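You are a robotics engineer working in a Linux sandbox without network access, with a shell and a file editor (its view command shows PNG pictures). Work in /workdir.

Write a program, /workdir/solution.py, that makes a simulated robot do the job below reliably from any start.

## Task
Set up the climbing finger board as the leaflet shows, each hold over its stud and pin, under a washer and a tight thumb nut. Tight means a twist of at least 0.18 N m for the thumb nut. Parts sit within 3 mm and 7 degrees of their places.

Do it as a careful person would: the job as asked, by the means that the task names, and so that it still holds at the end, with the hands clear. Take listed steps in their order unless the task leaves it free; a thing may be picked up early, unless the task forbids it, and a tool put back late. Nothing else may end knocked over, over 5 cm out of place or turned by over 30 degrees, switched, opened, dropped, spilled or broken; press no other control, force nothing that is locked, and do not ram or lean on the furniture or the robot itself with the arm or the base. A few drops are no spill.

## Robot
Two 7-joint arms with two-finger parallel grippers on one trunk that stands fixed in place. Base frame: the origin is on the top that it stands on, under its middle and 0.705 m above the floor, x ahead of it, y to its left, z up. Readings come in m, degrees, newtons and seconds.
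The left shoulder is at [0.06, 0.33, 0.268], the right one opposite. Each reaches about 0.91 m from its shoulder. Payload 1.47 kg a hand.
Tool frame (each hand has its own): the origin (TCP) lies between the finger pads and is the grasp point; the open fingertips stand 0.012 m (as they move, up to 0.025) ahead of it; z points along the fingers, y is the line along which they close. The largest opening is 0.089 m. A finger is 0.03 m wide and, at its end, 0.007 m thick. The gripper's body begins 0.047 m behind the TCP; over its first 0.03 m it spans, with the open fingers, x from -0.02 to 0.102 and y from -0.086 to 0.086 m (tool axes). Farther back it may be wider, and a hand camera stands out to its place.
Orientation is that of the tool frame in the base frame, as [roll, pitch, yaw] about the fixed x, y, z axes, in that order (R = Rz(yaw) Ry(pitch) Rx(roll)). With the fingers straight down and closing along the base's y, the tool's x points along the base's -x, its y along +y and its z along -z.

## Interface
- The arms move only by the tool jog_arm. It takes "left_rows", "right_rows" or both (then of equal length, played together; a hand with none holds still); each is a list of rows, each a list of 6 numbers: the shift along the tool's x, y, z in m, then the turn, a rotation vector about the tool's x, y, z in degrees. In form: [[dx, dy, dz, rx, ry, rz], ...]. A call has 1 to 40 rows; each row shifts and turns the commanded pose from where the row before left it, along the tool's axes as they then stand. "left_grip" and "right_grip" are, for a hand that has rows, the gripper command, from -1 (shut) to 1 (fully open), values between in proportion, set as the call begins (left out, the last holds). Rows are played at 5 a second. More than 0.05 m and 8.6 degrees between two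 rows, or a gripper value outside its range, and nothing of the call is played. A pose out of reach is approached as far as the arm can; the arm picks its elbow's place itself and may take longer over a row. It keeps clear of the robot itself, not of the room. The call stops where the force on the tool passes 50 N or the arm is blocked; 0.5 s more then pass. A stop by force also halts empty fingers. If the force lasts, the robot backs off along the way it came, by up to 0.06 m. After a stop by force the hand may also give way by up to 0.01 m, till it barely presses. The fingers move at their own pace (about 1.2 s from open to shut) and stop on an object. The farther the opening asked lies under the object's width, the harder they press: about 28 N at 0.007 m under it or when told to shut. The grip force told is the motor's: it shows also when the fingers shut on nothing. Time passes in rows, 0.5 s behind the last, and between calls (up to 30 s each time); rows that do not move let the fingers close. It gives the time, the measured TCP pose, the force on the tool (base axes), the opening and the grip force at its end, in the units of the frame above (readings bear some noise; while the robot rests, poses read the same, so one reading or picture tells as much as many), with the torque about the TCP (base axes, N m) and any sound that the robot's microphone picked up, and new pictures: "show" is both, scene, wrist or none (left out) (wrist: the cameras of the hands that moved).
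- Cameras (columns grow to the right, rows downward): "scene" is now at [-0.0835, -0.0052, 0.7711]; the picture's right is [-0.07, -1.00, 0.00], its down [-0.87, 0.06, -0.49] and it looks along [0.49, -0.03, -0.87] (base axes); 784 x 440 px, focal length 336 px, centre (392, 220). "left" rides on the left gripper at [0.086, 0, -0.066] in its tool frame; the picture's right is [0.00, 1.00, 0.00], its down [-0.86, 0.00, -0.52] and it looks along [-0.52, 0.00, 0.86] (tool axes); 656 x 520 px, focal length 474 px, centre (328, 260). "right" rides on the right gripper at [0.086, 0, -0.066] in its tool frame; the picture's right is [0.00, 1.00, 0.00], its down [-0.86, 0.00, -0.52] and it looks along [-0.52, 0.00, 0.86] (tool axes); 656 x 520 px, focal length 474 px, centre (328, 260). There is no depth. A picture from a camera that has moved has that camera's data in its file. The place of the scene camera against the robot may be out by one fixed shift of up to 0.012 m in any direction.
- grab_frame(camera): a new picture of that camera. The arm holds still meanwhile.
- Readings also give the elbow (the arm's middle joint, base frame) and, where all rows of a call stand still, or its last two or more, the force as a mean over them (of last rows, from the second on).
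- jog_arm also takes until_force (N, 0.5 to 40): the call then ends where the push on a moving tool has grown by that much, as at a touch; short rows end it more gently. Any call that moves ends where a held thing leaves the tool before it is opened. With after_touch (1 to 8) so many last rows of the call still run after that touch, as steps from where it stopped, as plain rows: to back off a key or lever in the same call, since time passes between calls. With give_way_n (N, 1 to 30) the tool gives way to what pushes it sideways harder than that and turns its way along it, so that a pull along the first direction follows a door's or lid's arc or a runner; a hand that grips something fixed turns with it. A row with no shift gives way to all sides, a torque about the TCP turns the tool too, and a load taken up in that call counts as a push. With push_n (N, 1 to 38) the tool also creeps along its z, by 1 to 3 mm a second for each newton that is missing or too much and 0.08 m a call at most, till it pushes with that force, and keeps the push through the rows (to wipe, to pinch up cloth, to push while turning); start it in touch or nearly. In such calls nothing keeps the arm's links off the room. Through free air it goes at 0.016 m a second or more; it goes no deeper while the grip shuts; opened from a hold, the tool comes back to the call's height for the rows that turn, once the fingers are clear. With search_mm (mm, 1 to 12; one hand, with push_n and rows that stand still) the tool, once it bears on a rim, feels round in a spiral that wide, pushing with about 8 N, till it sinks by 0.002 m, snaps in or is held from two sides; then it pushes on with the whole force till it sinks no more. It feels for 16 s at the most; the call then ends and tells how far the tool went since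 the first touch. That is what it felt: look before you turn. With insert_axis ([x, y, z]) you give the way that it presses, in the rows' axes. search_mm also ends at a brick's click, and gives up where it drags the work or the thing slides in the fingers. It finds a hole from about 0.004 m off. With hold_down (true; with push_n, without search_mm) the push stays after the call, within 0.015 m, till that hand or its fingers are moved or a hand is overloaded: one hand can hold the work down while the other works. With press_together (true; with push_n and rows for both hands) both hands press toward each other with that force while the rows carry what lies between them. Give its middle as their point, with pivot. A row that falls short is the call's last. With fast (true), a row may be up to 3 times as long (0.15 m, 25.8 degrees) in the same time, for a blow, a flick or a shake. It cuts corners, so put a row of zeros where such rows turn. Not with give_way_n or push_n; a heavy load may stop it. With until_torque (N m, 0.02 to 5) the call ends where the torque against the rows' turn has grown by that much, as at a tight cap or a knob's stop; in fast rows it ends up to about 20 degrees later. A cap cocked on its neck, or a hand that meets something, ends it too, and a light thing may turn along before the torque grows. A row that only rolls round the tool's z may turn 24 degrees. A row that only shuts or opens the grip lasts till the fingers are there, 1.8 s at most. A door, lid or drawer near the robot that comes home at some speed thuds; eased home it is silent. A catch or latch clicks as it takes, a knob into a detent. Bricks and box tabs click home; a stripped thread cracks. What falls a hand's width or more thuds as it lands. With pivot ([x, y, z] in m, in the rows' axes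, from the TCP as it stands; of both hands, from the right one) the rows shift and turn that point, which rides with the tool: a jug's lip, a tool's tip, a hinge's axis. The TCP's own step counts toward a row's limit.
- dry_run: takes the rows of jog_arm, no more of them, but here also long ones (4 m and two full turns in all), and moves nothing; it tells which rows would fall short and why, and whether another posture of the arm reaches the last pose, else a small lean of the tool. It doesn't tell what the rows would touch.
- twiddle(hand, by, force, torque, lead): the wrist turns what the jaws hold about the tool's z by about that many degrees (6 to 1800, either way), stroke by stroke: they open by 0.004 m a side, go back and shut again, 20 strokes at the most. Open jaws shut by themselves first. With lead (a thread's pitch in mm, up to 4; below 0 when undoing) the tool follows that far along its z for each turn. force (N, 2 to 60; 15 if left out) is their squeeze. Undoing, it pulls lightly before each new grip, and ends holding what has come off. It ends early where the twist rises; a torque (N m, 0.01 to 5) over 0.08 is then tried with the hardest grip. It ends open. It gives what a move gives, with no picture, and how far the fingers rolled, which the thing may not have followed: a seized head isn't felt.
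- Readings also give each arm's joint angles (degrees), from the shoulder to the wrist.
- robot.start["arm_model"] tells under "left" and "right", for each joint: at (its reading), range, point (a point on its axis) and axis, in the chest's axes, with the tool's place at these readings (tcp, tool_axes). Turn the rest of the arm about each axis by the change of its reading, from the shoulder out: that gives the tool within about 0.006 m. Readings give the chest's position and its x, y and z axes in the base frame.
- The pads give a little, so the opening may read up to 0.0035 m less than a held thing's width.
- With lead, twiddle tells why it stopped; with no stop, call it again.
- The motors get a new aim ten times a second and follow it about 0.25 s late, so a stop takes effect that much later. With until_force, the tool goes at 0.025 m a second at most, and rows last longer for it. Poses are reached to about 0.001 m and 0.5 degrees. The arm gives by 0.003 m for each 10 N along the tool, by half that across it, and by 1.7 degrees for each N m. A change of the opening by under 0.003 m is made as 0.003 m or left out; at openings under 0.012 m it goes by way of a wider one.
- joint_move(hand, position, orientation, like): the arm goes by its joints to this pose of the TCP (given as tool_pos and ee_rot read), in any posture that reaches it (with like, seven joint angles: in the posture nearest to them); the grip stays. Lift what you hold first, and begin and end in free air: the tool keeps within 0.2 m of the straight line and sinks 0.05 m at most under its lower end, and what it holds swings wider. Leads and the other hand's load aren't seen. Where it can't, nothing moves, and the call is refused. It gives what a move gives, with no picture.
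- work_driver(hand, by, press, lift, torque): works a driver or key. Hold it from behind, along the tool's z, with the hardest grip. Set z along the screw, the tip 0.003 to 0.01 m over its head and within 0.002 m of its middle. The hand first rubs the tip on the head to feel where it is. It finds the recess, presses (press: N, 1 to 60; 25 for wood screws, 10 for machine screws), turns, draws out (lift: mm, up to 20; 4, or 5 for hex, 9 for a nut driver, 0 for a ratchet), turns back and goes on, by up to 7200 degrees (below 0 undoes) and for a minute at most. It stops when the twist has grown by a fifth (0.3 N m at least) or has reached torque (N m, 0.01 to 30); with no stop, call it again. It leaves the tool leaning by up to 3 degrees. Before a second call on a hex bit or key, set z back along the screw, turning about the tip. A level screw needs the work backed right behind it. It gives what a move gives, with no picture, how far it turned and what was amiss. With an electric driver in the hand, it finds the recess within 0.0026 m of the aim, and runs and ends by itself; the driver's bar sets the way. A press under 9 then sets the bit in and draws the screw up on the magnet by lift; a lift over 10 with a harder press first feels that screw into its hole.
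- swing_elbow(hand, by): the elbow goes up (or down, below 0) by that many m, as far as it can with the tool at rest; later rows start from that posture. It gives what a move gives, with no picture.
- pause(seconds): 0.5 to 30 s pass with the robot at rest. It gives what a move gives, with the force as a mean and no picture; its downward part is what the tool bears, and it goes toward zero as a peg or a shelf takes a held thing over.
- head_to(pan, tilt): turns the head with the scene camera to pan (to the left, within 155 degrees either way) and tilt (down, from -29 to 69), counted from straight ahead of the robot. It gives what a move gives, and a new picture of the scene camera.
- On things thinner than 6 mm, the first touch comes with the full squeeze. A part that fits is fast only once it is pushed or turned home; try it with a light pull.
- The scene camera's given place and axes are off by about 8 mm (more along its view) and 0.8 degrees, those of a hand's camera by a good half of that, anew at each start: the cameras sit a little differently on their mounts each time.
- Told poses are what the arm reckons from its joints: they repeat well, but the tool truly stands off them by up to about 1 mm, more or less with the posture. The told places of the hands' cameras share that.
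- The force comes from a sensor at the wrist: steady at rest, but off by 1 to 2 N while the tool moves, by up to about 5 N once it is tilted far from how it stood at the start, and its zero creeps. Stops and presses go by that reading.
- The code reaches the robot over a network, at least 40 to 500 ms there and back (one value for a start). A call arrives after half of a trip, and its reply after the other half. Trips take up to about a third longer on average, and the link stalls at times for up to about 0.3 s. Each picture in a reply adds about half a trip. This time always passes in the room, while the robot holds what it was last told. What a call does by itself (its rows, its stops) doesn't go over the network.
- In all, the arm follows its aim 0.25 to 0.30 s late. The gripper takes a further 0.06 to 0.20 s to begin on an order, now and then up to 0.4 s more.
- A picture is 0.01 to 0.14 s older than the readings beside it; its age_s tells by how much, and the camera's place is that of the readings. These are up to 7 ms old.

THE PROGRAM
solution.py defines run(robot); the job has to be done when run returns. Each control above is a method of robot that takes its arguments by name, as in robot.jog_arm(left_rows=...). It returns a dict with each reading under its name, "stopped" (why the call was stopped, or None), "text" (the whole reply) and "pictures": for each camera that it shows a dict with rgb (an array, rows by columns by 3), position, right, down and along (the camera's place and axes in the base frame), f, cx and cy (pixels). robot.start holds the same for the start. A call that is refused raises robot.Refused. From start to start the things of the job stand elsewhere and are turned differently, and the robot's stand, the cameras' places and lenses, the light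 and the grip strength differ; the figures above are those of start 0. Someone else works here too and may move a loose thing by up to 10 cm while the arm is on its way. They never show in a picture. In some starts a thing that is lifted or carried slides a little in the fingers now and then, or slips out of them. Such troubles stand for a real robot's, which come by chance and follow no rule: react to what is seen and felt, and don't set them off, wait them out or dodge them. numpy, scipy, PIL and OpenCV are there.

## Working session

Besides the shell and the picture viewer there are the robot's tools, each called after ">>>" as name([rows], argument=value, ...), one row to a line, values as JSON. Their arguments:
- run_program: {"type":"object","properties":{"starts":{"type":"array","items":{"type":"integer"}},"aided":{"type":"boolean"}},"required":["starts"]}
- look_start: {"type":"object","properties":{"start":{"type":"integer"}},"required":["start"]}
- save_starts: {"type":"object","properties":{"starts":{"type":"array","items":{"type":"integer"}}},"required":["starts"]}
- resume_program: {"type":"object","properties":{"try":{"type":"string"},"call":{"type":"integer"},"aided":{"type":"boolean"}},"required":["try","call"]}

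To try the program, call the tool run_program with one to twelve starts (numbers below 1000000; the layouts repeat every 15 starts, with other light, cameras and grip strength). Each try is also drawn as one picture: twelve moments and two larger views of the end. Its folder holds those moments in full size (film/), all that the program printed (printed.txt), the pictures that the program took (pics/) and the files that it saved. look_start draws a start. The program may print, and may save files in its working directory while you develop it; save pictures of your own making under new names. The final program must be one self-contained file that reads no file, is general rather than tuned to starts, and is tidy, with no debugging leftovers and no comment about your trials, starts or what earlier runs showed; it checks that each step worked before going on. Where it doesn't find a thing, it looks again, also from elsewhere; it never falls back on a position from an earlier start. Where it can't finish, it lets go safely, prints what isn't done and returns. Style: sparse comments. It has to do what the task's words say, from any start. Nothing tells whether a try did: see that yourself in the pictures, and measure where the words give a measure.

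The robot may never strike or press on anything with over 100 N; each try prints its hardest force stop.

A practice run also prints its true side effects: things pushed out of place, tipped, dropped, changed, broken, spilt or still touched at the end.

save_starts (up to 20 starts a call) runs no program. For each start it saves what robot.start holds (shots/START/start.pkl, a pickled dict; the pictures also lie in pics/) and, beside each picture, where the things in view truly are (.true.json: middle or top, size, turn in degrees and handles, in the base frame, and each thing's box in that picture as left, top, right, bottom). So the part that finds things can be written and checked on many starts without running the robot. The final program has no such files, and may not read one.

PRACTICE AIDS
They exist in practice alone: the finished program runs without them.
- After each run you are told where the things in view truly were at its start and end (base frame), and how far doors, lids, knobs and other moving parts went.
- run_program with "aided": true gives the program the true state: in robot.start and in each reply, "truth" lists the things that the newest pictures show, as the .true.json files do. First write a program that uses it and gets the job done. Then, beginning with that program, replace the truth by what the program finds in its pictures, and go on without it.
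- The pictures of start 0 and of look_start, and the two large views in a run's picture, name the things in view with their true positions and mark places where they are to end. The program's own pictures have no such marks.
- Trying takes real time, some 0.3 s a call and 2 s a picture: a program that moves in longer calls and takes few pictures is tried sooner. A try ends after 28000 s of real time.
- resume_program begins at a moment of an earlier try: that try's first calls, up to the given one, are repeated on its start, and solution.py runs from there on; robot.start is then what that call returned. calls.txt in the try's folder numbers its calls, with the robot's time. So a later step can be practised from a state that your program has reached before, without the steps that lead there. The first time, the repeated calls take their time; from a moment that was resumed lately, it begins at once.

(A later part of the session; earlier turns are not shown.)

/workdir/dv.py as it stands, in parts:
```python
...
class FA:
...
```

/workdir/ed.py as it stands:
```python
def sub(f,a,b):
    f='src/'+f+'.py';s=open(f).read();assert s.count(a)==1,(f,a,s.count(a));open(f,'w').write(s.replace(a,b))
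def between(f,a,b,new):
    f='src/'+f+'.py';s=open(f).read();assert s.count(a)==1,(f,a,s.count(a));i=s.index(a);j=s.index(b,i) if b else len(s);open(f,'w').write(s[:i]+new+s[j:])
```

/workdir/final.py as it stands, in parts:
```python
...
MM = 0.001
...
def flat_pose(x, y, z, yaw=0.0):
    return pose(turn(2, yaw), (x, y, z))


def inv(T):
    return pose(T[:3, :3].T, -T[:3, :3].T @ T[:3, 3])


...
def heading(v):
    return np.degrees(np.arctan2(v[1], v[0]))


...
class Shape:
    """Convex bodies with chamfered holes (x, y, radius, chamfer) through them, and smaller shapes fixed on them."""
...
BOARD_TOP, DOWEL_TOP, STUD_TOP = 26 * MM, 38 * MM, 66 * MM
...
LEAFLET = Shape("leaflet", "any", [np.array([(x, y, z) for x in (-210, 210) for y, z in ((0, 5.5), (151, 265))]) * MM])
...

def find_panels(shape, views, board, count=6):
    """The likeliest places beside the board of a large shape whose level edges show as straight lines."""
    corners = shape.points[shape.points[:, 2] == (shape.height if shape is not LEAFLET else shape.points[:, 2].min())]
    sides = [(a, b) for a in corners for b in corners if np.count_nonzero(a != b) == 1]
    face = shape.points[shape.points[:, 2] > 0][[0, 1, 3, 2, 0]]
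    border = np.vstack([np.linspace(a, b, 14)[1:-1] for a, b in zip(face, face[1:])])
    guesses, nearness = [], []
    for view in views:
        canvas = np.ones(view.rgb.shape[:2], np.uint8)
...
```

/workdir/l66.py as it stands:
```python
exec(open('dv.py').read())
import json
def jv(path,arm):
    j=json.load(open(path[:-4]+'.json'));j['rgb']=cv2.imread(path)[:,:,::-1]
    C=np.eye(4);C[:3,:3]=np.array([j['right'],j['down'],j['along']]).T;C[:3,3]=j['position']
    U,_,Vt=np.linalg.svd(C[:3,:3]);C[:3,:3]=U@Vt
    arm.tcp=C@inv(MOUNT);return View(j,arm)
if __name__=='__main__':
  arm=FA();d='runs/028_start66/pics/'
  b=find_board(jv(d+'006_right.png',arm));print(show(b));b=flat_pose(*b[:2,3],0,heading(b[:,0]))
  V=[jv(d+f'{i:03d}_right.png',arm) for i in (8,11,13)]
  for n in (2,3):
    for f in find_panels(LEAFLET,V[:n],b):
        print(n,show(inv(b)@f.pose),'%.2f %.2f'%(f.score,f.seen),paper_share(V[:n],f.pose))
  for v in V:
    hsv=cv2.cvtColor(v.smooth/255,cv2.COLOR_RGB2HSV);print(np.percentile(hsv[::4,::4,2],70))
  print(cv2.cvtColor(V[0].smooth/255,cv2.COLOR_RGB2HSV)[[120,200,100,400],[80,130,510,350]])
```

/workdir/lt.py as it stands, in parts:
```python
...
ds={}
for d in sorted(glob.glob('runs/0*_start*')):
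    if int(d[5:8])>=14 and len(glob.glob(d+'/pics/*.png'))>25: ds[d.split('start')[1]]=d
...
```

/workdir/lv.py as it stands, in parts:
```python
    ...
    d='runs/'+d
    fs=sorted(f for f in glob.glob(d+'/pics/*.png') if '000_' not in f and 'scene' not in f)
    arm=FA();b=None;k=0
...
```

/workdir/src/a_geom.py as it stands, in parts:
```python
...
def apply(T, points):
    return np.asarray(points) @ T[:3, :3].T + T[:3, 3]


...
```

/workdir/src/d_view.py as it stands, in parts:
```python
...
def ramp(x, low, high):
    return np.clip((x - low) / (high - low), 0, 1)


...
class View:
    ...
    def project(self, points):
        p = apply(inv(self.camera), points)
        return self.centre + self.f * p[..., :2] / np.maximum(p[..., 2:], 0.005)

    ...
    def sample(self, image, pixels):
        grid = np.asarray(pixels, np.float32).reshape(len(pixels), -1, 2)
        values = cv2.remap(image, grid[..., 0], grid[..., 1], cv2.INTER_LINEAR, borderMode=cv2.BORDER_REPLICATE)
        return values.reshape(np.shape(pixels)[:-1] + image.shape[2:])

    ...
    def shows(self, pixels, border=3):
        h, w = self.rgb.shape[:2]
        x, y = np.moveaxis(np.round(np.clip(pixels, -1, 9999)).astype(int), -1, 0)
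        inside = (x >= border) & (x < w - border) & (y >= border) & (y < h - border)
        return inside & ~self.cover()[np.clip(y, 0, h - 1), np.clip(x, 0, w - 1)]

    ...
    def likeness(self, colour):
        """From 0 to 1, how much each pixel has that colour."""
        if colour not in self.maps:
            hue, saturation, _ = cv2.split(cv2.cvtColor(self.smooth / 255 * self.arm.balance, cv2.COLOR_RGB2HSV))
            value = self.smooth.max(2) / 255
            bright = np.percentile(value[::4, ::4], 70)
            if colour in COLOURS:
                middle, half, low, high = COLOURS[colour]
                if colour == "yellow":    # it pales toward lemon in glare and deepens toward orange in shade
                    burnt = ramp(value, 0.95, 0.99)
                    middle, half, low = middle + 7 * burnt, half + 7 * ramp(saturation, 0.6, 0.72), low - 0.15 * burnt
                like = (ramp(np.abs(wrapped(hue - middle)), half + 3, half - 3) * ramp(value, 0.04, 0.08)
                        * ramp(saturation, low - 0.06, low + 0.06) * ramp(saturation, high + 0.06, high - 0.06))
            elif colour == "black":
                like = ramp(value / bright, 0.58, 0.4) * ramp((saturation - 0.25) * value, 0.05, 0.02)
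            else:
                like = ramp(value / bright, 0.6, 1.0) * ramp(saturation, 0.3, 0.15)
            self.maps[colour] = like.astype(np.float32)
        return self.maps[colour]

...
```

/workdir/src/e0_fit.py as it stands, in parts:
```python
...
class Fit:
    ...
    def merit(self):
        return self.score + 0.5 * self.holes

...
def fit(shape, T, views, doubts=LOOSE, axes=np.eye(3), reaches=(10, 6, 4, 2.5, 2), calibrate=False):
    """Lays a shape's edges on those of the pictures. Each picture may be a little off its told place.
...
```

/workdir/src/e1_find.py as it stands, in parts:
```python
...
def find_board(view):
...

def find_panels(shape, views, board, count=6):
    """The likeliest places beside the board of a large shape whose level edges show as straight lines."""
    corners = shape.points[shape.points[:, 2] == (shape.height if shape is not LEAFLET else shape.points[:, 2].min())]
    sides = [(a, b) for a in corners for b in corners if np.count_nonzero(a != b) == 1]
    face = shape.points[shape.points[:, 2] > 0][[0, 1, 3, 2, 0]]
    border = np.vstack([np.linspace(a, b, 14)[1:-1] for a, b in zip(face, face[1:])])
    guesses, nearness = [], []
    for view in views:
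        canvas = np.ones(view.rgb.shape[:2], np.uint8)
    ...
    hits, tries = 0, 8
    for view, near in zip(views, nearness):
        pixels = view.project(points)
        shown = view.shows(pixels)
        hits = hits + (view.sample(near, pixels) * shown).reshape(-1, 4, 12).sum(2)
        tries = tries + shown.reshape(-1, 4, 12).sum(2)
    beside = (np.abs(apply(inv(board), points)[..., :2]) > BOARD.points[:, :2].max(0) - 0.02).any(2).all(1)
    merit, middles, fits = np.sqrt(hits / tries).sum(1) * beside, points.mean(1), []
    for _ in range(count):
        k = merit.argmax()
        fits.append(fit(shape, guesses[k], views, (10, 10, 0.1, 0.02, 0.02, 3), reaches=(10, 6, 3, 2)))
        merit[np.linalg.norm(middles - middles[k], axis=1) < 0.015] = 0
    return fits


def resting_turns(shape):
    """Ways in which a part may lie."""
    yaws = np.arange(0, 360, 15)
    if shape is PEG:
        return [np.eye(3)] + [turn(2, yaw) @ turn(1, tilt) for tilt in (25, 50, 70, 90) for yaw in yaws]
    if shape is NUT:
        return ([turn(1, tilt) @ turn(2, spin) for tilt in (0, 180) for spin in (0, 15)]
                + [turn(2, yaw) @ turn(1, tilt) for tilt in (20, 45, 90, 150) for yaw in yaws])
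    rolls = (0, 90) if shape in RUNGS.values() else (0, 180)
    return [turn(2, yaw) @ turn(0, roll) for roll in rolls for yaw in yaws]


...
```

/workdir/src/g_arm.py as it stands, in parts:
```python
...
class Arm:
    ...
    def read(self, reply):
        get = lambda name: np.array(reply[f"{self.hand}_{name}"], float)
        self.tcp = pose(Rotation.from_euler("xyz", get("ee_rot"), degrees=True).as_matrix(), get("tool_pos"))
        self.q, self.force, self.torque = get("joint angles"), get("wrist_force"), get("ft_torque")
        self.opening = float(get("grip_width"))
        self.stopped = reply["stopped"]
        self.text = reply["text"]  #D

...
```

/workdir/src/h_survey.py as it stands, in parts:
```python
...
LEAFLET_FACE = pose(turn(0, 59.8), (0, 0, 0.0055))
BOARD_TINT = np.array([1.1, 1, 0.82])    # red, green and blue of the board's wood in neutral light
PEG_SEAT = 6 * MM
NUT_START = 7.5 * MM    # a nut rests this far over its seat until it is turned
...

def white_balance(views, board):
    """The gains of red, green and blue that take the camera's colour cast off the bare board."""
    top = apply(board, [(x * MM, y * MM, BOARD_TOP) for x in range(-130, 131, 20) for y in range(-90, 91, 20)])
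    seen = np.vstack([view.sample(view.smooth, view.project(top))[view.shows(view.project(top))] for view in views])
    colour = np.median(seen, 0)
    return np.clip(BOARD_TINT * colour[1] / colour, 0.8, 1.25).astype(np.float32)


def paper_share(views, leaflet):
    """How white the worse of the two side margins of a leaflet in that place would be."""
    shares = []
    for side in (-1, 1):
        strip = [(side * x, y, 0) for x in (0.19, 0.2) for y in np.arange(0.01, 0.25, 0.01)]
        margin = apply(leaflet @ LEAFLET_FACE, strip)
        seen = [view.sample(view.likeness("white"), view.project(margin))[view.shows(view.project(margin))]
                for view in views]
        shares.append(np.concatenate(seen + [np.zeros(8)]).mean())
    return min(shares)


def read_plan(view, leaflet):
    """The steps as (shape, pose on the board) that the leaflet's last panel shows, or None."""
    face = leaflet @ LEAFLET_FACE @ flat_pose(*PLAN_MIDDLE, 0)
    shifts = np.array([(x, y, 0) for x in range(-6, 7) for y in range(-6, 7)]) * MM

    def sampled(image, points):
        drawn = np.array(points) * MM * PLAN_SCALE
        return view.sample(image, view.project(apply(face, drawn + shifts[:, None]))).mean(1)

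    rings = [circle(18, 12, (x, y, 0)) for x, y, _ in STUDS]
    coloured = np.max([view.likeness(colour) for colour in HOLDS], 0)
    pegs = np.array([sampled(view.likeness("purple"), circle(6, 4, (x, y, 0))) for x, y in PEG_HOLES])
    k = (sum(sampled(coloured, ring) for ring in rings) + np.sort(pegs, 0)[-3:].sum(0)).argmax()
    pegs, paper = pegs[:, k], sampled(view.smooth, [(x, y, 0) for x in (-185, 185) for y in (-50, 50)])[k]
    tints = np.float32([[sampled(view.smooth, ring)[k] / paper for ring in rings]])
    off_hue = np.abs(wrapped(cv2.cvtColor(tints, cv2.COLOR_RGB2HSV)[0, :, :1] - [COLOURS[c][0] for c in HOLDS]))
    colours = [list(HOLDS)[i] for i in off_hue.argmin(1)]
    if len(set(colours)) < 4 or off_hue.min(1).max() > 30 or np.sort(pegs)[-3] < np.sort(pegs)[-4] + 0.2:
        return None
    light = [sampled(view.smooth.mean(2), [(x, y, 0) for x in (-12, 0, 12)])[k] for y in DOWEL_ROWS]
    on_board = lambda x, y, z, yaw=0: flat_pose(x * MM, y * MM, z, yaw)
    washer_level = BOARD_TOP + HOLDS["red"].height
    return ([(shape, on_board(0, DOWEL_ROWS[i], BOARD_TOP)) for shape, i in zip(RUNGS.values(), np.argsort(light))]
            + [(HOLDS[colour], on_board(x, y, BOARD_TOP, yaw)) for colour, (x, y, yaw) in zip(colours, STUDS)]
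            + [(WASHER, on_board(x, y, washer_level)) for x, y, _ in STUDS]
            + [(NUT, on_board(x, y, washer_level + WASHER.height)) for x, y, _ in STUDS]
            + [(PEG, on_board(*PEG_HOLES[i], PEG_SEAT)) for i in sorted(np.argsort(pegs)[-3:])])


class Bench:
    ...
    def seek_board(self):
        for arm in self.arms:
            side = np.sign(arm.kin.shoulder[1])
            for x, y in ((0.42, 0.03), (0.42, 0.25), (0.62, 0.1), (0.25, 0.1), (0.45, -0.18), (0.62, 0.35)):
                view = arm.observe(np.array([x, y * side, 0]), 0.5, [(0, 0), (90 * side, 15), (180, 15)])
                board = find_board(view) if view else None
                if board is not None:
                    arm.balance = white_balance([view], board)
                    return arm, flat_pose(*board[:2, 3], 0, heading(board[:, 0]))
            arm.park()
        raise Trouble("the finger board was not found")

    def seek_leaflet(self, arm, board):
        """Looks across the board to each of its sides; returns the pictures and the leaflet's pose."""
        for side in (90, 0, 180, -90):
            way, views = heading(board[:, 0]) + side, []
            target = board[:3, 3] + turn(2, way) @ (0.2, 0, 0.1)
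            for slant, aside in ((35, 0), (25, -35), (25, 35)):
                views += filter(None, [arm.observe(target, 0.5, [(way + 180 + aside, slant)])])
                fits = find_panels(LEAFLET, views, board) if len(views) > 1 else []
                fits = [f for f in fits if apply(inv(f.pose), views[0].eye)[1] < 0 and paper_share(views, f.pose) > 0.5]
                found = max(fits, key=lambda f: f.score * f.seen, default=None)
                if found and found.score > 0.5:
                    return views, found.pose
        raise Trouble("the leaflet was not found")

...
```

View /workdir/v/a.png

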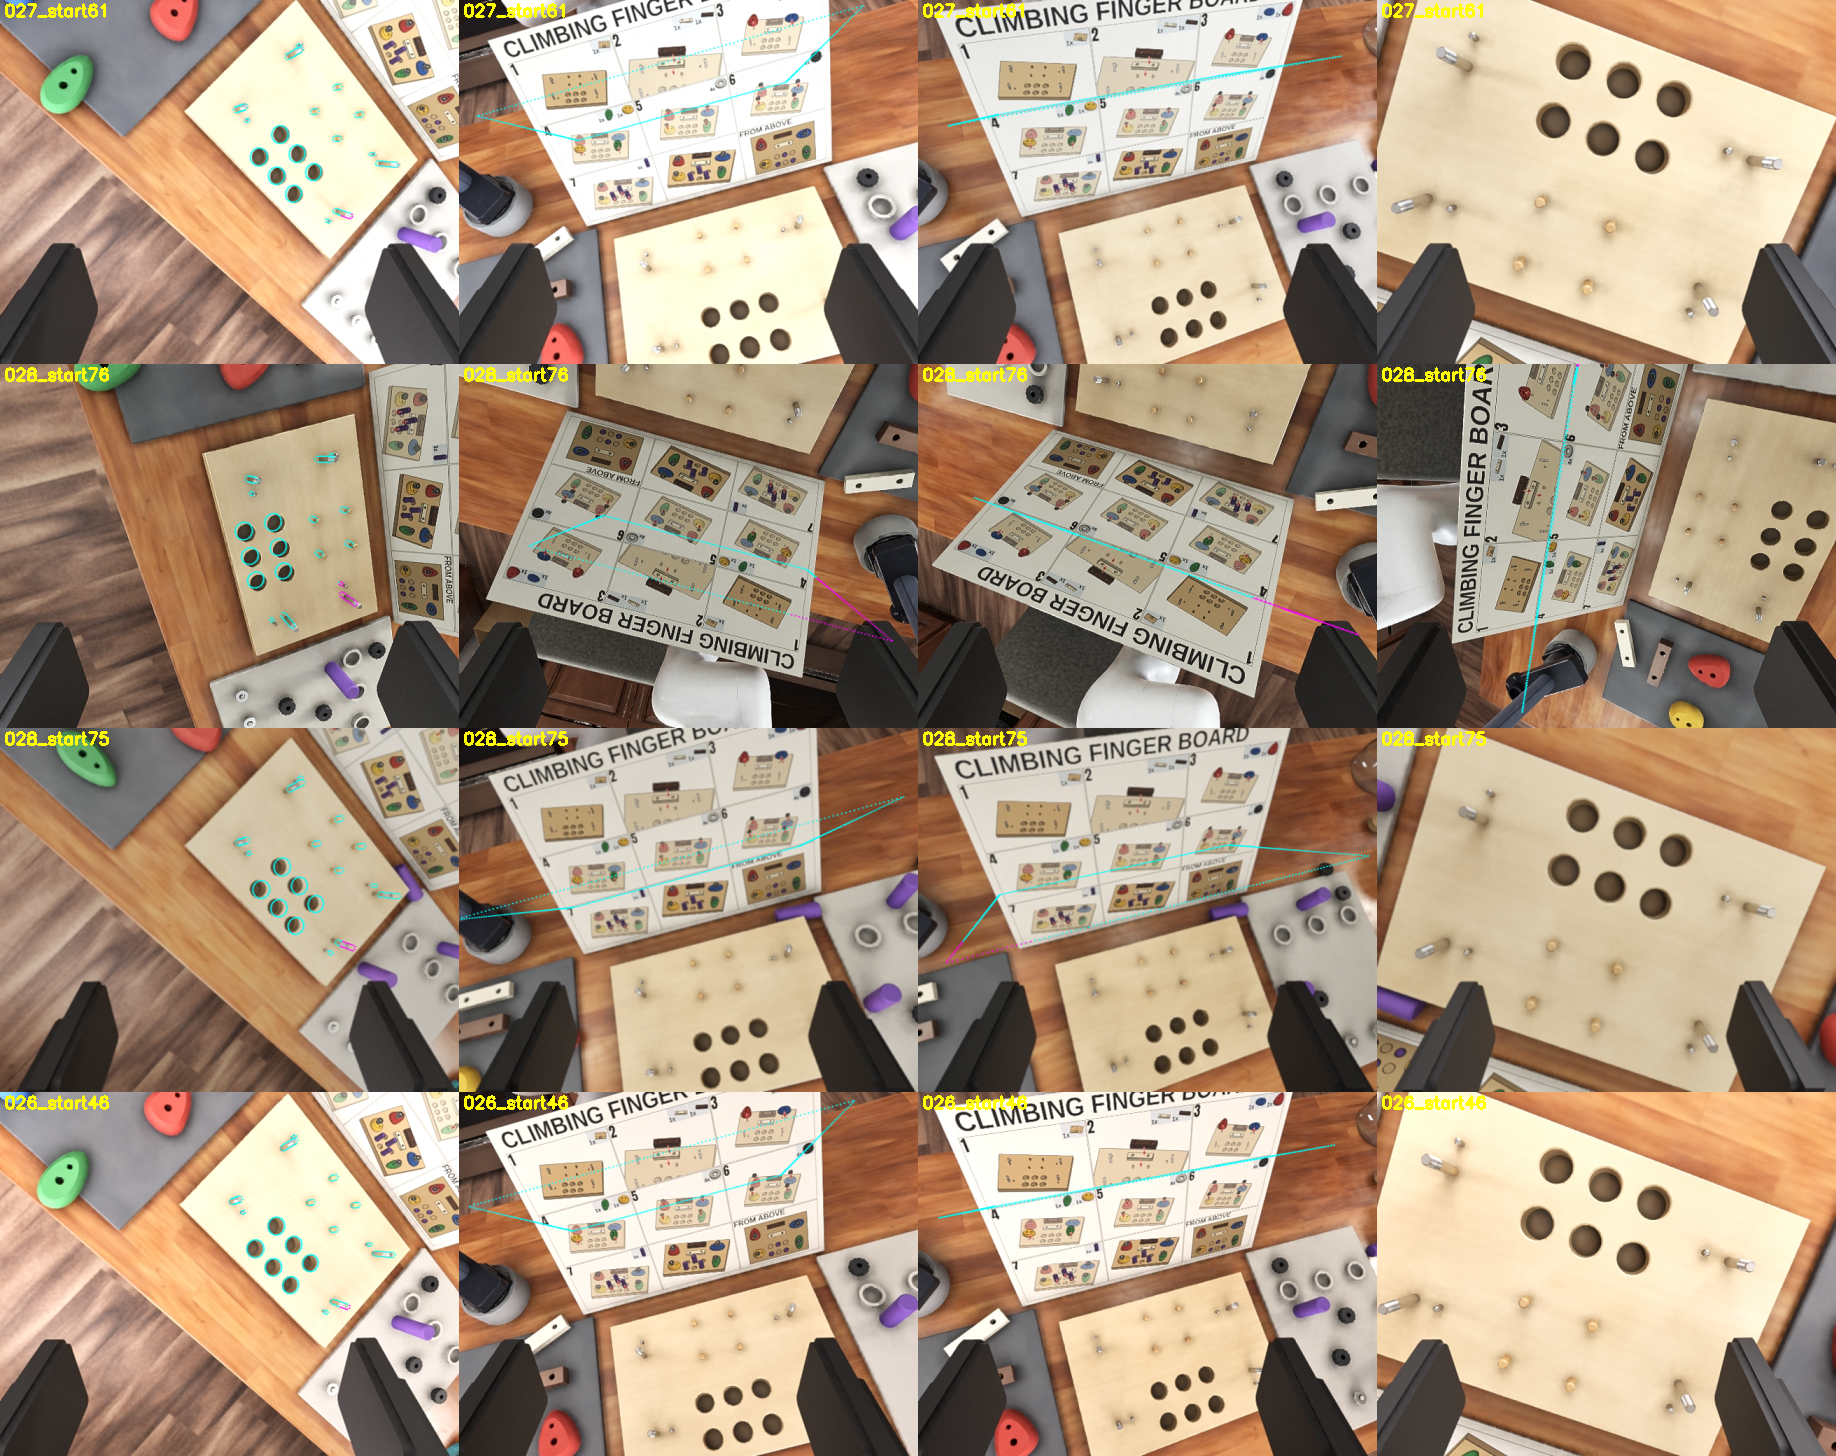

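```bash
cd /workdir; cat > l75.py <<'E'
exec(open('l66.py').read().split("if __name__")[0])
import inspect
src=open('src/e1_find.py').read()
a=src.index('def find_panels');b_=src.index('def resting_turns')
exec(src[a:b_].replace("    for _ in range(count):","    return guesses,merit\n    for _ in range(count):").replace('find_panels','fp'))
PLAY=.3*MM
ds={}
for d in sorted(glob.glob('runs/0*_start*')):
    if int(d[5:8])>=14 and len(glob.glob(d+'/pics/*.png'))>25: ds[d.split('start')[1]]=d
for d in ds.values():
    fs=sorted(f for f in glob.glob(d+'/pics/*.png') if '000_' not in f and 'scene' not in f)
    arm=FA();b=None;k=0
    while b is None and k<5: v0=jv(fs[k],arm);b=find_board(v0);k+=1
    z=b[2,3];b=flat_pose(*b[:2,3],0,heading(b[:,0]))
    V=[jv(f,arm) for f in fs[k:k+2]]
    G,m=fp(LEAFLET,V,b);R=inv(b)@G
    ok=(np.abs(R[:,0,3])<.025)&(np.abs(R[:,1,3]-.155)<.02)&(R[:,0,0]>.995)
    print(d[5:],len(G),ok.sum(),'best true %.2f'%m[ok].max(initial=0),'rank',(m>m[ok].max(initial=0)).sum(),'best false %.2f'%m[~ok].max(),(R[ok][:,:2,3]*1e3).round()[np.argsort(-m[ok])[:4]].tolist())
E
python l75.py
```

```text
022_start40 2860 10 best true 3.12 rank 0 best false 2.60 [[3.0, 163.0], [3.0, 163.0], [-6.0, 156.0], [-4.0, 156.0]]
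022_start45 2444 9 best true 3.32 rank 0 best false 2.69 [[-5.0, 151.0], [-4.0, 150.0], [-4.0, 151.0], [-3.0, 150.0]]
022_start47 2732 12 best true 3.30 rank 0 best false 2.62 [[0.0, 152.0], [1.0, 152.0], [-1.0, 152.0], [-1.0, 152.0]]
022_start49 2900 10 best true 3.30 rank 0 best false 2.66 [[-0.0, 150.0], [-0.0, 150.0], [-1.0, 150.0], [2.0, 150.0]]
022_start50 2752 11 best true 2.72 rank 0 best false 2.68 [[-3.0, 156.0], [-1.0, 156.0], [-5.0, 156.0], [-6.0, 156.0]]
022_start52 2864 11 best true 3.34 rank 0 best false 2.90 [[3.0, 155.0], [1.0, 153.0], [1.0, 153.0], [-0.0, 153.0]]
024_start31 2812 11 best true 3.32 rank 0 best false 2.62 [[-3.0, 154.0], [-4.0, 154.0], [-4.0, 154.0], [-4.0, 154.0]]
024_start33 2960 10 best true 3.29 rank 0 best false 2.64 [[1.0, 155.0], [1.0, 156.0], [0.0, 155.0], [0.0, 155.0]]
024_start36 2920 11 best true 3.15 rank 0 best false 2.63 [[11.0, 153.0], [4.0, 153.0], [5.0, 153.0], [5.0, 153.0]]
024_start38 3080 8 best true 3.34 rank 0 best false 2.86 [[0.0, 154.0], [1.0, 153.0], [1.0, 153.0], [2.0, 154.0]]
024_start41 3936 12 best true 3.28 rank 0 best false 2.70 [[-4.0, 149.0], [-5.0, 149.0], [-5.0, 149.0], [-5.0, 149.0]]
024_start62 2852 13 best true 3.15 rank 0 best false 2.77 [[1.0, 158.0], [8.0, 159.0], [-0.0, 159.0], [9.0, 158.0]]
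024_start64 2908 11 best true 3.24 rank 0 best false 2.65 [[1.0, 150.0], [0.0, 150.0], [0.0, 151.0], [2.0, 150.0]]
024_start65 2756 13 best true 3.04 rank 0 best false 2.65 [[-1.0, 154.0], [-1.0, 154.0], [-2.0, 154.0], [1.0, 154.0]]
026_start39 2904 11 best true 3.32 rank 0 best false 2.79 [[2.0, 157.0], [1.0, 157.0], [1.0, 157.0], [1.0, 157.0]]
026_start46 2772 13 best true 3.28 rank 0 best false 2.70 [[-1.0, 160.0], [1.0, 160.0], [-0.0, 160.0], [0.0, 161.0]]
026_start77 2784 12 best true 3.24 rank 0 best false 2.79 [[1.0, 157.0], [-0.0, 157.0], [-1.0, 157.0], [-1.0, 157.0]]
026_start79 2968 11 best true 3.24 rank 0 best false 2.66 [[15.0, 156.0], [7.0, 156.0], [13.0, 156.0], [10.0, 155.0]]
026_start80 2696 14 best true 3.32 rank 0 best false 2.78 [[2.0, 157.0], [3.0, 156.0], [3.0, 157.0], [2.0, 157.0]]
026_start95 2884 12 best true 3.01 rank 0 best false 2.67 [[-3.0, 152.0], [-2.0, 151.0], [-5.0, 151.0], [-1.0, 151.0]]
027_start42 2972 13 best true 3.15 rank 0 best false 2.76 [[2.0, 160.0], [2.0, 160.0], [2.0, 161.0], [3.0, 161.0]]
027_start43 2640 11 best true 3.23 rank 0 best false 2.63 [[-4.0, 160.0], [-4.0, 160.0], [-3.0, 160.0], [-5.0, 160.0]]
027_start44 2608 14 best true 3.18 rank 0 best false 2.70 [[-2.0, 154.0], [-1.0, 154.0], [5.0, 154.0], [-1.0, 153.0]]
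027_start48 2912 12 best true 3.15 rank 0 best false 2.71 [[-4.0, 156.0], [-3.0, 156.0], [7.0, 163.0], [7.0, 163.0]]
027_start51 2824 13 best true 3.31 rank 0 best false 2.68 [[1.0, 151.0], [1.0, 151.0], [0.0, 152.0], [0.0, 152.0]]
027_start53 2812 16 best true 3.24 rank 0 best false 2.63 [[1.0, 149.0], [7.0, 149.0], [0.0, 149.0], [0.0, 149.0]]
027_start54 2876 14 best true 3.19 rank 0 best false 2.82 [[-1.0, 158.0], [3.0, 158.0], [1.0, 159.0], [1.0, 159.0]]
027_start55 2828 10 best true 3.28 rank 0 best false 2.60 [[-3.0, 155.0], [-3.0, 155.0], [-5.0, 154.0], [-5.0, 154.0]]
027_start56 2852 12 best true 3.16 rank 0 best false 2.56 [[3.0, 149.0], [3.0, 149.0], [12.0, 149.0], [11.0, 149.0]]
027_start60 2840 10 best true 3.27 rank 0 best false 2.64 [[-0.0, 153.0], [1.0, 154.0], [1.0, 153.0], [1.0, 154.0]]
027_start61 2684 12 best true 2.97 rank 0 best false 2.67 [[3.0, 154.0], [14.0, 161.0], [3.0, 154.0], [4.0, 153.0]]
027_start67 2884 12 best true 3.29 rank 0 best false 2.69 [[-2.0, 158.0], [-2.0, 158.0], [-2.0, 158.0], [-2.0, 158.0]]
028_start57 2824 13 best true 3.32 rank 0 best false 2.67 [[-2.0, 151.0], [-1.0, 151.0], [0.0, 151.0], [-0.0, 151.0]]
028_start58 2600 14 best true 3.24 rank 0 best false 2.61 [[9.0, 154.0], [4.0, 154.0], [4.0, 154.0], [3.0, 154.0]]
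028_start59 2728 11 best true 3.30 rank 0 best false 2.51 [[-2.0, 145.0], [-2.0, 145.0], [3.0, 145.0], [1.0, 143.0]]
028_start63 2740 10 best true 3.28 rank 0 best false 2.69 [[-1.0, 151.0], [-0.0, 151.0], [0.0, 151.0], [0.0, 151.0]]
028_start66 2600 12 best true 3.28 rank 0 best false 2.56 [[4.0, 154.0], [3.0, 155.0], [5.0, 155.0], [4.0, 155.0]]
028_start68 2600 10 best true 3.14 rank 0 best false 2.59 [[3.0, 153.0], [3.0, 153.0], [3.0, 153.0], [5.0, 153.0]]
028_start69 2760 15 best true 3.25 rank 0 best false 2.78 [[11.0, 161.0], [10.0, 164.0], [11.0, 166.0], [11.0, 156.0]]
028_start70 2920 13 best true 3.34 rank 0 best false 2.92 [[-2.0, 155.0], [-3.0, 155.0], [-1.0, 155.0], [-3.0, 155.0]]
028_start71 2904 10 best true 3.30 rank 0 best false 2.54 [[3.0, 148.0], [1.0, 148.0], [4.0, 148.0], [4.0, 147.0]]
028_start75 2440 12 best true 2.68 rank 1 best false 2.70 [[-16.0, 153.0], [-17.0, 151.0], [-13.0, 152.0], [-1.0, 151.0]]
028_start76 3968 17 best true 3.17 rank 0 best false 2.82 [[16.0, 159.0], [16.0, 159.0], [18.0, 160.0], [15.0, 157.0]]
028_start82 4120 15 best true 3.27 rank 0 best false 2.93 [[-6.0, 158.0], [-6.0, 159.0], [-6.0, 159.0], [-8.0, 159.0]]
```

```bash
cd /workdir; cat src/c_shapes.py | sed -n 75,135p; cat src/f_room.py
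```

```text
            P = centre + out * radius + UP * inward * chamfer
            through = P + (eye - P) * (chamfer / np.abs(eye[2] - P[:, 2:]))
            behind = np.linalg.norm(through - centre, axis=1) > radius + chamfer
            P[behind] = centre + out[behind] * (radius + chamfer)
            N = unit(np.cross(np.cross(UP, out), P - eye))
            found.append((P, N * np.sign((N * out).sum(1))[:, None]))
        return found

    def brim(self, eye, spacing):
        """Like outline, for the near edge of a shiny disc's face, which shows better than its silhouette."""
        radius, face = self.points[:, 0].max() - 0.25 * MM, self.height * (eye[2] > self.height)
        out = circle(1, int(2 * np.pi * radius / spacing) + 8)
        P = out * radius + UP * face
        near = (out * unit(eye - P)).sum(1) > 0.3
        N = unit(np.cross(np.cross(UP, out), P - eye))
        return P[near], (N * np.sign((N * out).sum(1))[:, None])[near]

    def edges(self, eye, spacing):
        """Groups of edge points with their normals and what lies inside them."""
        found = [(*edge, self.colour) for edge in self.outline(eye, spacing)] if self.colour else []
        found += [(*edge, "bore" if self.shiny else "hole") for edge in self.rims(eye, spacing / 2)]
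        found += [(*self.brim(eye, spacing), "any")] if self.shiny else []
        return found + [edge for post in self.posts for edge in post.edges(eye, spacing)]


def post(profile, x, y, colour="post", holes=()):
    return Shape("post", colour, [lathe(profile, circle(1, 20), (x, y, 0))], list(holes))


BOARD_TOP, DOWEL_TOP, STUD_TOP = 26 * MM, 38 * MM, 66 * MM
PEG_HOLES = [(x, y) for y in (-34, -80) for x in (-40, 0, 40)]
STUDS = [(-112, 50, 90), (112, 55, 180), (-112, -58, 0), (112, -50, -90)]    # with the heading of the pin
DOWEL_ROWS = (78, 26)
PIN_OFFSET, DOWEL_OFFSET = 21, 28
BOARD = Shape("board", None, [block((-160, 160), (-110, 110), (0, 26))], [(x, y, 13, 1.5) for x, y in PEG_HOLES],
              [post([(4, 26), (4, 65), (3, 66)], x, y) for x, y, _ in STUDS]
              + [post([(2.5, 26), (2.5, 33.7), (1, 35.3)], *(x, y) + PIN_OFFSET * turn(2, a)[:2, 0])
                 for x, y, a in STUDS]
              + [post([(4, 26), (4, 37), (3, 38)], x, y) for y in DOWEL_ROWS for x in (-DOWEL_OFFSET, DOWEL_OFFSET)])

PEDESTALS = [(x, -123, 16) for x in (-87.5, -29.2, 29.2, 87.5)]
MAT = Shape("mat", "any", [block((-121, 121), (-168.5, 168.5), (0, 8.5))])
TRAY = Shape("tray", "any", MAT.bodies, posts=(
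    [post([(18, 9), (18, 17)], x, 82, None, [(x, 82, 13, 0)]) for x in (-75, 0, 75)]
    + [post([(radius, 9), (radius, top)], x, y, None)
       for x, y, z in PEDESTALS for radius, top in ((7.5, z), (3.5, z + 8))]))
LEAFLET = Shape("leaflet", "any", [np.array([(x, y, z) for x in (-210, 210) for y, z in ((0, 5.5), (151, 265))]) * MM])

HOLD_FORMS = {
    "red": (0.72, (30.68, 4.9, 2.93, 3.4, 0.91, 0.42, 0.51)),
    "blue": (0.7, (30.02, 4.3, 7.19, 1.92, 1.5, 0.57, 0.38)),
    "yellow": (0.78, (29.15, 7.66, 2.65, 0.44, 0.3, -0.16, -0.12)),
    "green": (0.71, (29.19, 1.77, 8.95, 1.88, 2.21, 1.2, 0.76)),
}
HOLDS = {colour: Shape(f"{colour} hold", colour, [pebble(*form)], [(0, 0, 4.5, 1), (PIN_OFFSET, 0, 3, 1)])
         for colour, form in HOLD_FORMS.items()}
RUNGS = {colour: Shape(f"{colour} rung", colour, [block((-46, 46), (-12, 12), (0, height))],
                       [(-DOWEL_OFFSET, 0, 4.5, 1), (DOWEL_OFFSET, 0, 4.5, 1)], reversible=True)
         for colour, height in (("dark", 20), ("pale", 14))}
WASHER = Shape("washer", "any", [lathe([(10.45, 0), (10.87, 0.4), (10.87, 3.6), (10.45, 4)])], [(0, 0, 5.15, 0)],
               round=True, reversible=True, shiny=True)
# ---------------------------------------------------------------- obstacles

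LEAFLET_SIDE = np.array([[-0.003, 0.0], [0.149, 0.265], [0.193, 0.0]])    # foot, top edge and heel
LEAFLET_HALF_WIDTH = 0.213
MAST = [((0, 0, 0), (0, 0, .07), .05), ((-.05, 0, .115), (.05, 0, .115), .035),
        ((0, 0, .11), (-.16, 0, .74), .03), ((-.16, 0, .78), (-.08, 0, .78), .11)]
ARM_FOOT = [post([(67, 0), (67, 14)], 0, 0), post([(49, 0), (49, 200)], 0, 0)]
CLUTTER_HEIGHT = 0.23
PARTS_HEIGHT = 0.085
COMPASS = turn(2, np.arange(0, 360, 22.5))[:, :2, 0]


def to_segment(points, a, b):
    t = np.clip((points - a) @ (b - a) / ((b - a) @ (b - a)), 0, 1)
    return np.linalg.norm(points - a - t[..., None] * (b - a), axis=-1)


class Solid:
    """A prism around a shape."""

    def __init__(self, shape, T):
        self.back = inv(T)
        self.walls = (shape.points[:, :2] @ COMPASS.T).max(0)
        self.low, self.high = shape.points[:, 2].min(), shape.height
        points = apply(T, shape.points)
        self.box = points.min(0) - 0.005, points.max(0) + 0.005

    def beside(self, points):
        return (apply(self.back, points)[..., :2] @ COMPASS.T - self.walls).max(-1)

    def gap(self, points):
        z, side = points @ self.back[2, :3] + self.back[2, 3], self.beside(points)
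        cap = np.maximum(z - self.high, self.low - z)
        return np.hypot(np.maximum(side, 0), np.maximum(cap, 0)) + np.minimum(np.maximum(side, cap), 0)


class Part:
    def __init__(self, shape, T):
        self.shape = shape
        self.placed = self.doubted = self.moved = self.studied = self.tightened = False
        self.failures = []    # tool poses of the grasps that came to nothing
        self.sought = None    # the pose around which it was last looked for in vain
        self.move(T)

    def move(self, T):
        self.pose, self.solid, self.middle = T, Solid(self.shape, T), apply(T, self.shape.middle)


class Room:
    """What is known of the bench. Until the leaflet is found, nothing under its height counts as free."""

    def __init__(self):
        self.board = self.leaflet = None
        self.trays = {}    # the mat or tray at each hand's end of the board, with its pose
        self.slabs, self.posts, self.feet, self.parts = [], [], [], []

    def set_board(self, T):
        for part in self.parts:
            if part.placed:
                part.move(T @ inv(self.board) @ part.pose)
        self.board, panels = T, [(BOARD, T), *self.trays.values()]
        self.slabs = [Solid(*panel) for panel in panels]
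        self.posts = [Solid(post, place) for shape, place in panels for post in shape.posts]

    def set_tray(self, hand, shape, T):
        self.trays[hand] = shape, T
        self.set_board(self.board)

    def on_board(self, point):
        return self.slabs[0].beside(point) < 0

    def leaflet_gap(self, points):
        if self.leaflet is None:
            return np.ones(points.shape[:-1])
        p = apply(inv(self.leaflet), points)
        foot, top, heel = LEAFLET_SIDE
        side = np.minimum(to_segment(p[..., 1:], foot, top), to_segment(p[..., 1:], top, heel))
        side = np.where(p[..., 2] < np.interp(p[..., 1], *LEAFLET_SIDE.T), 0, side)
        return np.hypot(side, np.maximum(np.abs(p[..., 0]) - LEAFLET_HALF_WIDTH, 0))

    def clearance(self, points):
        """Distance to the camera mast and the leaflet's stand."""
        mast = np.min([to_segment(points, np.array(a), np.array(b)) - r for a, b, r in MAST], 0)
        return np.minimum(mast, self.leaflet_gap(points))

    def headroom(self, points):
        """Distance to the unknown things that may stand away from the board, the mat and the tray."""
        if self.leaflet is None:
            return points[..., 2] - LEAFLET_SIDE[1, 1]
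        gap = points[..., 2] - CLUTTER_HEIGHT
        low = gap < 0.08
        inside = 0.14 - np.min([slab.beside(points[low]) for slab in self.slabs], 0)
        gap[low] = np.hypot(np.maximum(inside, 0), np.maximum(gap[low], 0))
        return gap

    def gap(self, points, solids, horizon):
        """Distance to the nearest of the solids, up to the horizon."""
        flat = points.reshape(-1, 3)
        gap, low, high = np.full(len(flat), horizon), flat.min(0) - horizon, flat.max(0) + horizon
        for solid in solids:
            if (solid.box[0] < high).all() and (solid.box[1] > low).all():
                near = ((flat > solid.box[0] - horizon) & (flat < solid.box[1] + horizon)).all(1)
                gap[near] = np.minimum(gap[near], solid.gap(flat[near]))
        return gap.reshape(points.shape[:-1])

    def things(self, but=None):
        return self.posts + self.feet + [part.solid for part in self.parts if part is not but]

    def settled(self, shape, T):
        """T moved onto the surface that the part all but rests on."""
        tops = [top for kind, place in self.trays.values() if kind is TRAY
                for top in apply(place, np.array(PEDESTALS) * MM)]
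        for top in tops if shape is WASHER and T[2, 2] > 0.95 else ():
            off = T[:3, 3] - top
            if np.linalg.norm(off[:2]) < 7 * MM and abs(off[2]) < 14 * MM:
                return pose(p=top + np.clip(off, -1.2 * MM, 1.2 * MM) * (1, 1, 0))
        points = apply(T, shape.points)
        gap = min(points[:, 2].min(), self.gap(points, self.slabs, 0.02).min())
        return shifted(T, -UP * gap) if -6 * MM < gap < 3.5 * MM else T

    def bears(self, part):
        """Whether a part could be lying there: on something, and not inside anything."""
        points = apply(part.pose, np.vstack([part.shape.points, (part.shape.points + part.shape.middle) / 2]))
        others = [p.solid for p in self.parts if not p.doubted]
        under = min(points[:, 2].min(), self.gap(points, self.slabs + self.posts + others, 0.02).min())
        sunk = min(points[:, 2].min(), self.gap(points, self.slabs, 0.02).min())
        return under < 5 * MM and sunk > -3 * MM and self.clearance(part.middle) > 4 * MM

    def hand_gaps(self, T, openings, but):
        """How far the hand stays from the surfaces under it and from the things around it."""
        points = apply(T, np.vstack([finger_points(round(w, 3)) for w in openings] + [BODY_POINTS]))
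        low = points[points[:, 2] < 0.1]
        tall = self.clearance(points[::17]).min() - 2 * MM
        if tall < 0.02:
            tall = self.clearance(points[::2]).min() - 2 * MM
        if not len(low):
            return 0.02, tall
        return (min(low[:, 2].min(), self.gap(low, self.slabs, 0.01).min()),
                min(tall, self.gap(low, self.things(but), 0.01).min()))


class Assembly:
    """The board with the rungs and holds on it, to be fitted as one shape; all parts hide what is behind them."""
    middle = BOARD.middle
    corners = BOARD.points[BOARD.points[:, 2] > 0][[0, 1, 3, 2, 0]]

    def __init__(self, room):
        self.room = room
        self.pieces = [(BOARD, np.eye(4), None)] + [(part.shape, inv(room.board) @ part.pose, part)
                                                    for part in room.parts if part.placed and not part.shape.round]

    def border(self, eye, spacing):
        for a, b in zip(self.corners, self.corners[1:]):
            P = beads(a, b, 3 * spacing)[1:-1]
            yield P, unit(np.cross(eye - P, b - a)), "any"

    def edges(self, eye, spacing):
        steps, found = np.arange(0.002, 0.11, 0.004), []
        for shape, T, part in self.pieces:
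            others = [other.solid for other in self.room.parts if other is not part]
            groups = shape.edges(apply(inv(T), eye), spacing) + ([] if part else list(self.border(eye, spacing)))
            for P, N, inside in groups:
                if len(P):
                    P = apply(T, P)
                    rays = apply(self.room.board, P[:, None] + unit(eye - P)[:, None] * steps[:, None])
                    shown = (self.room.gap(rays, others, 2 * MM) > np.minimum(0.15 * steps - MM, 1.5 * MM)).all(1)
                    found.append((P[shown], N[shown] @ T[:3, :3].T, inside))
        return found


def lattice(corners, spacing):
    """Points on the faces of a six-sided body, whose eight corners are given as by block."""
    c = corners.reshape(2, 2, 2, 3)
    counts = [int(np.linalg.norm(np.diff(c, axis=k), axis=-1).max() / spacing) + 2 for k in range(3)]
    a, b, d = (np.linspace((1, 0), (0, 1), n) for n in counts)
    shell = np.ones(counts, bool)
    shell[1:-1, 1:-1, 1:-1] = False
    return np.einsum("ai,bj,dk,ijkn->abdn", a, b, d, c)[shell]


@lru_cache(None)
def finger_points(opening):
    return np.vstack([lattice(piece, 0.0045 if k % 4 < 2 else 0.009) for k, piece in enumerate(finger_bodies(opening))])


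BODY_POINTS = np.vstack([lattice(piece, 0.011) for piece in (
    np.vstack([block((-22, 26), (-53, 53), (-45,)), block((-40, 38), (-50, 50), (-150,))]),
    block((-59, -30), (-17, 17), (-123, -79)),
    np.vstack([block((20, 35), (-6, 6), (-125,)), block((72, 92), (-6, 6), (-88,))]),
    block((-17, 17), (-16, 16), (-17, 17)) @ turn(1, CAMERA_TILT) + (0.092, 0, -0.078))])
```

```bash
cd /workdir; cp src_bak8/e0_fit.py src/e0_fit.py; cat > ed1.py <<'E'
from ed import *
between('h_survey','def white_balance','def paper_share','''def white_balance(views, board):
    """The gains of red, green and blue that take a strong colour cast off the bare board."""
    top = apply(board, [(x * MM, y * MM, BOARD_TOP) for x in range(-130, 131, 20) for y in range(-90, 91, 20)])
    seen = np.vstack([view.sample(view.smooth, view.project(top))[view.shows(view.project(top))] for view in views])
    seen = seen[(seen.max(1) < 245) & (seen[:, 1] > 90)]
    if len(seen) < 40:
        return np.ones(3, np.float32)
    wood = np.array([np.interp(seen[:, 1], (160, 240), tints) for tints in WOOD_TINTS]).T
    excess = np.median(wood * seen[:, 1:2] / seen, 0) - 1
    return np.float32(1 + np.sign(excess) * np.clip(np.abs(excess) - 0.02, 0, 0.2))


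''')
sub('h_survey','''BOARD_TINT = np.array([1.1, 1, 0.82])    # red, green and blue of the board's wood in neutral light
''','''WOOD_TINTS = ((1.14, 1.06), (1, 1), (0.78, 0.86))    # the board's red, green and blue, in dim and in bright light
''')
sub('h_survey','''                    arm.balance = white_balance([view], board)
''','')
sub('h_survey','''                fits = find_panels(LEAFLET, views, board) if len(views) > 1 else []
                fits = [f for f in fits if apply(inv(f.pose), views[0].eye)[1] < 0 and paper_share(views, f.pose) > 0.5]
                found = max(fits, key=lambda f: f.score * f.seen, default=None)
                if found and found.score > 0.5:
                    return views, found.pose
''','''                found = find_leaflet(views, board) if len(views) > 1 else None
                if found is not None:
                    return views, found
''')
sub('h_survey','''def read_plan(''','''def find_leaflet(views, board):
    """The pose of the leaflet in the pictures of a camera that is not yet calibrated, or None."""
    views[0].arm.balance = white_balance(views, board)
    fits = find_panels(LEAFLET, views, board, (10, 10, 4, 0.7, 0.7, 3), lambda T: apply(inv(T), views[0].eye)[1] < 0)
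    fits = [f for f in fits if f.score > 0.45 and paper_share(views, f.pose) > 0.4]
    found = max(fits, key=lambda f: f.score * f.seen, default=None)
    return found and levelled(found.pose)


def read_plan(''')
sub('e1_find','''def find_panels(shape, views, board, count=6):''','''def find_panels(shape, views, board, doubts=(10, 10, 0.1, 0.02, 0.02, 3), allowed=lambda T: True):''')
sub('e1_find','''    for _ in range(count):
        k = merit.argmax()
        fits.append(fit(shape, guesses[k], views, (10, 10, 0.1, 0.02, 0.02, 3), reaches=(10, 6, 3, 2)))
''','''    merit *= [allowed(T) for T in guesses]
    for _ in range(6):
        k = merit.argmax()
        fits.append(fit(shape, guesses[k], views, doubts, reaches=(16, 10, 6, 3, 2)[shape is not LEAFLET:]))
''')
sub('c_shapes','''LEAFLET = Shape("leaflet", "any", [np.array([(x, y, z) for x in (-210, 210) for y, z in ((0, 5.5), (151, 265))]) * MM])''',
'''LEAFLET = Shape("leaflet", "white",
                [np.array([(x, y, z) for x in (-210, 210) for y, z in ((0, 5.5), (151, 265))]) * MM])''')
sub('d_view','''like = ramp(value / bright, 0.6, 1.0) * ramp(saturation, 0.3, 0.15)''','''like = ramp(value / bright, 0.5, 0.85) * ramp(saturation, 0.3, 0.15)''')
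E
python ed1.py; grep -n "flat_pose(\*.*heading" src/*.py; grep -n "def flat_pose" -A4 src/a_geom.py; grep -n '"pale"\|"light"' src/*.py; cat ed.py
```

```text
src/e1_find.py:107:                        guesses += [flat_pose(*start[:2], 0, heading(end - start) - heading(b - a))
src/h_survey.py:97:                    return arm, flat_pose(*board[:2, 3], 0, heading(board[:, 0]))
src/h_survey.py:126:                start = flat_pose(*np.mean(starts, 0)[:2, 3], 0, heading(starts[0][:, 0])) if starts else board
src/h_survey.py:205:        start = flat_pose(*start[:2, 3], 0, heading(start[:, 0]))
49:def flat_pose(x, y, z, yaw=0.0):
50-    return pose(turn(2, yaw), (x, y, z))
51-
52-
53-def inv(T):
src/c_shapes.py:134:         for colour, height in (("dark", 20), ("pale", 14))}
def sub(f,a,b):
    f='src/'+f+'.py';s=open(f).read();assert s.count(a)==1,(f,a,s.count(a));open(f,'w').write(s.replace(a,b))
def between(f,a,b,new):
    f='src/'+f+'.py';s=open(f).read();assert s.count(a)==1,(f,a,s.count(a));i=s.index(a);j=s.index(b,i) if b else len(s);open(f,'w').write(s[:i]+new+s[j:])
```

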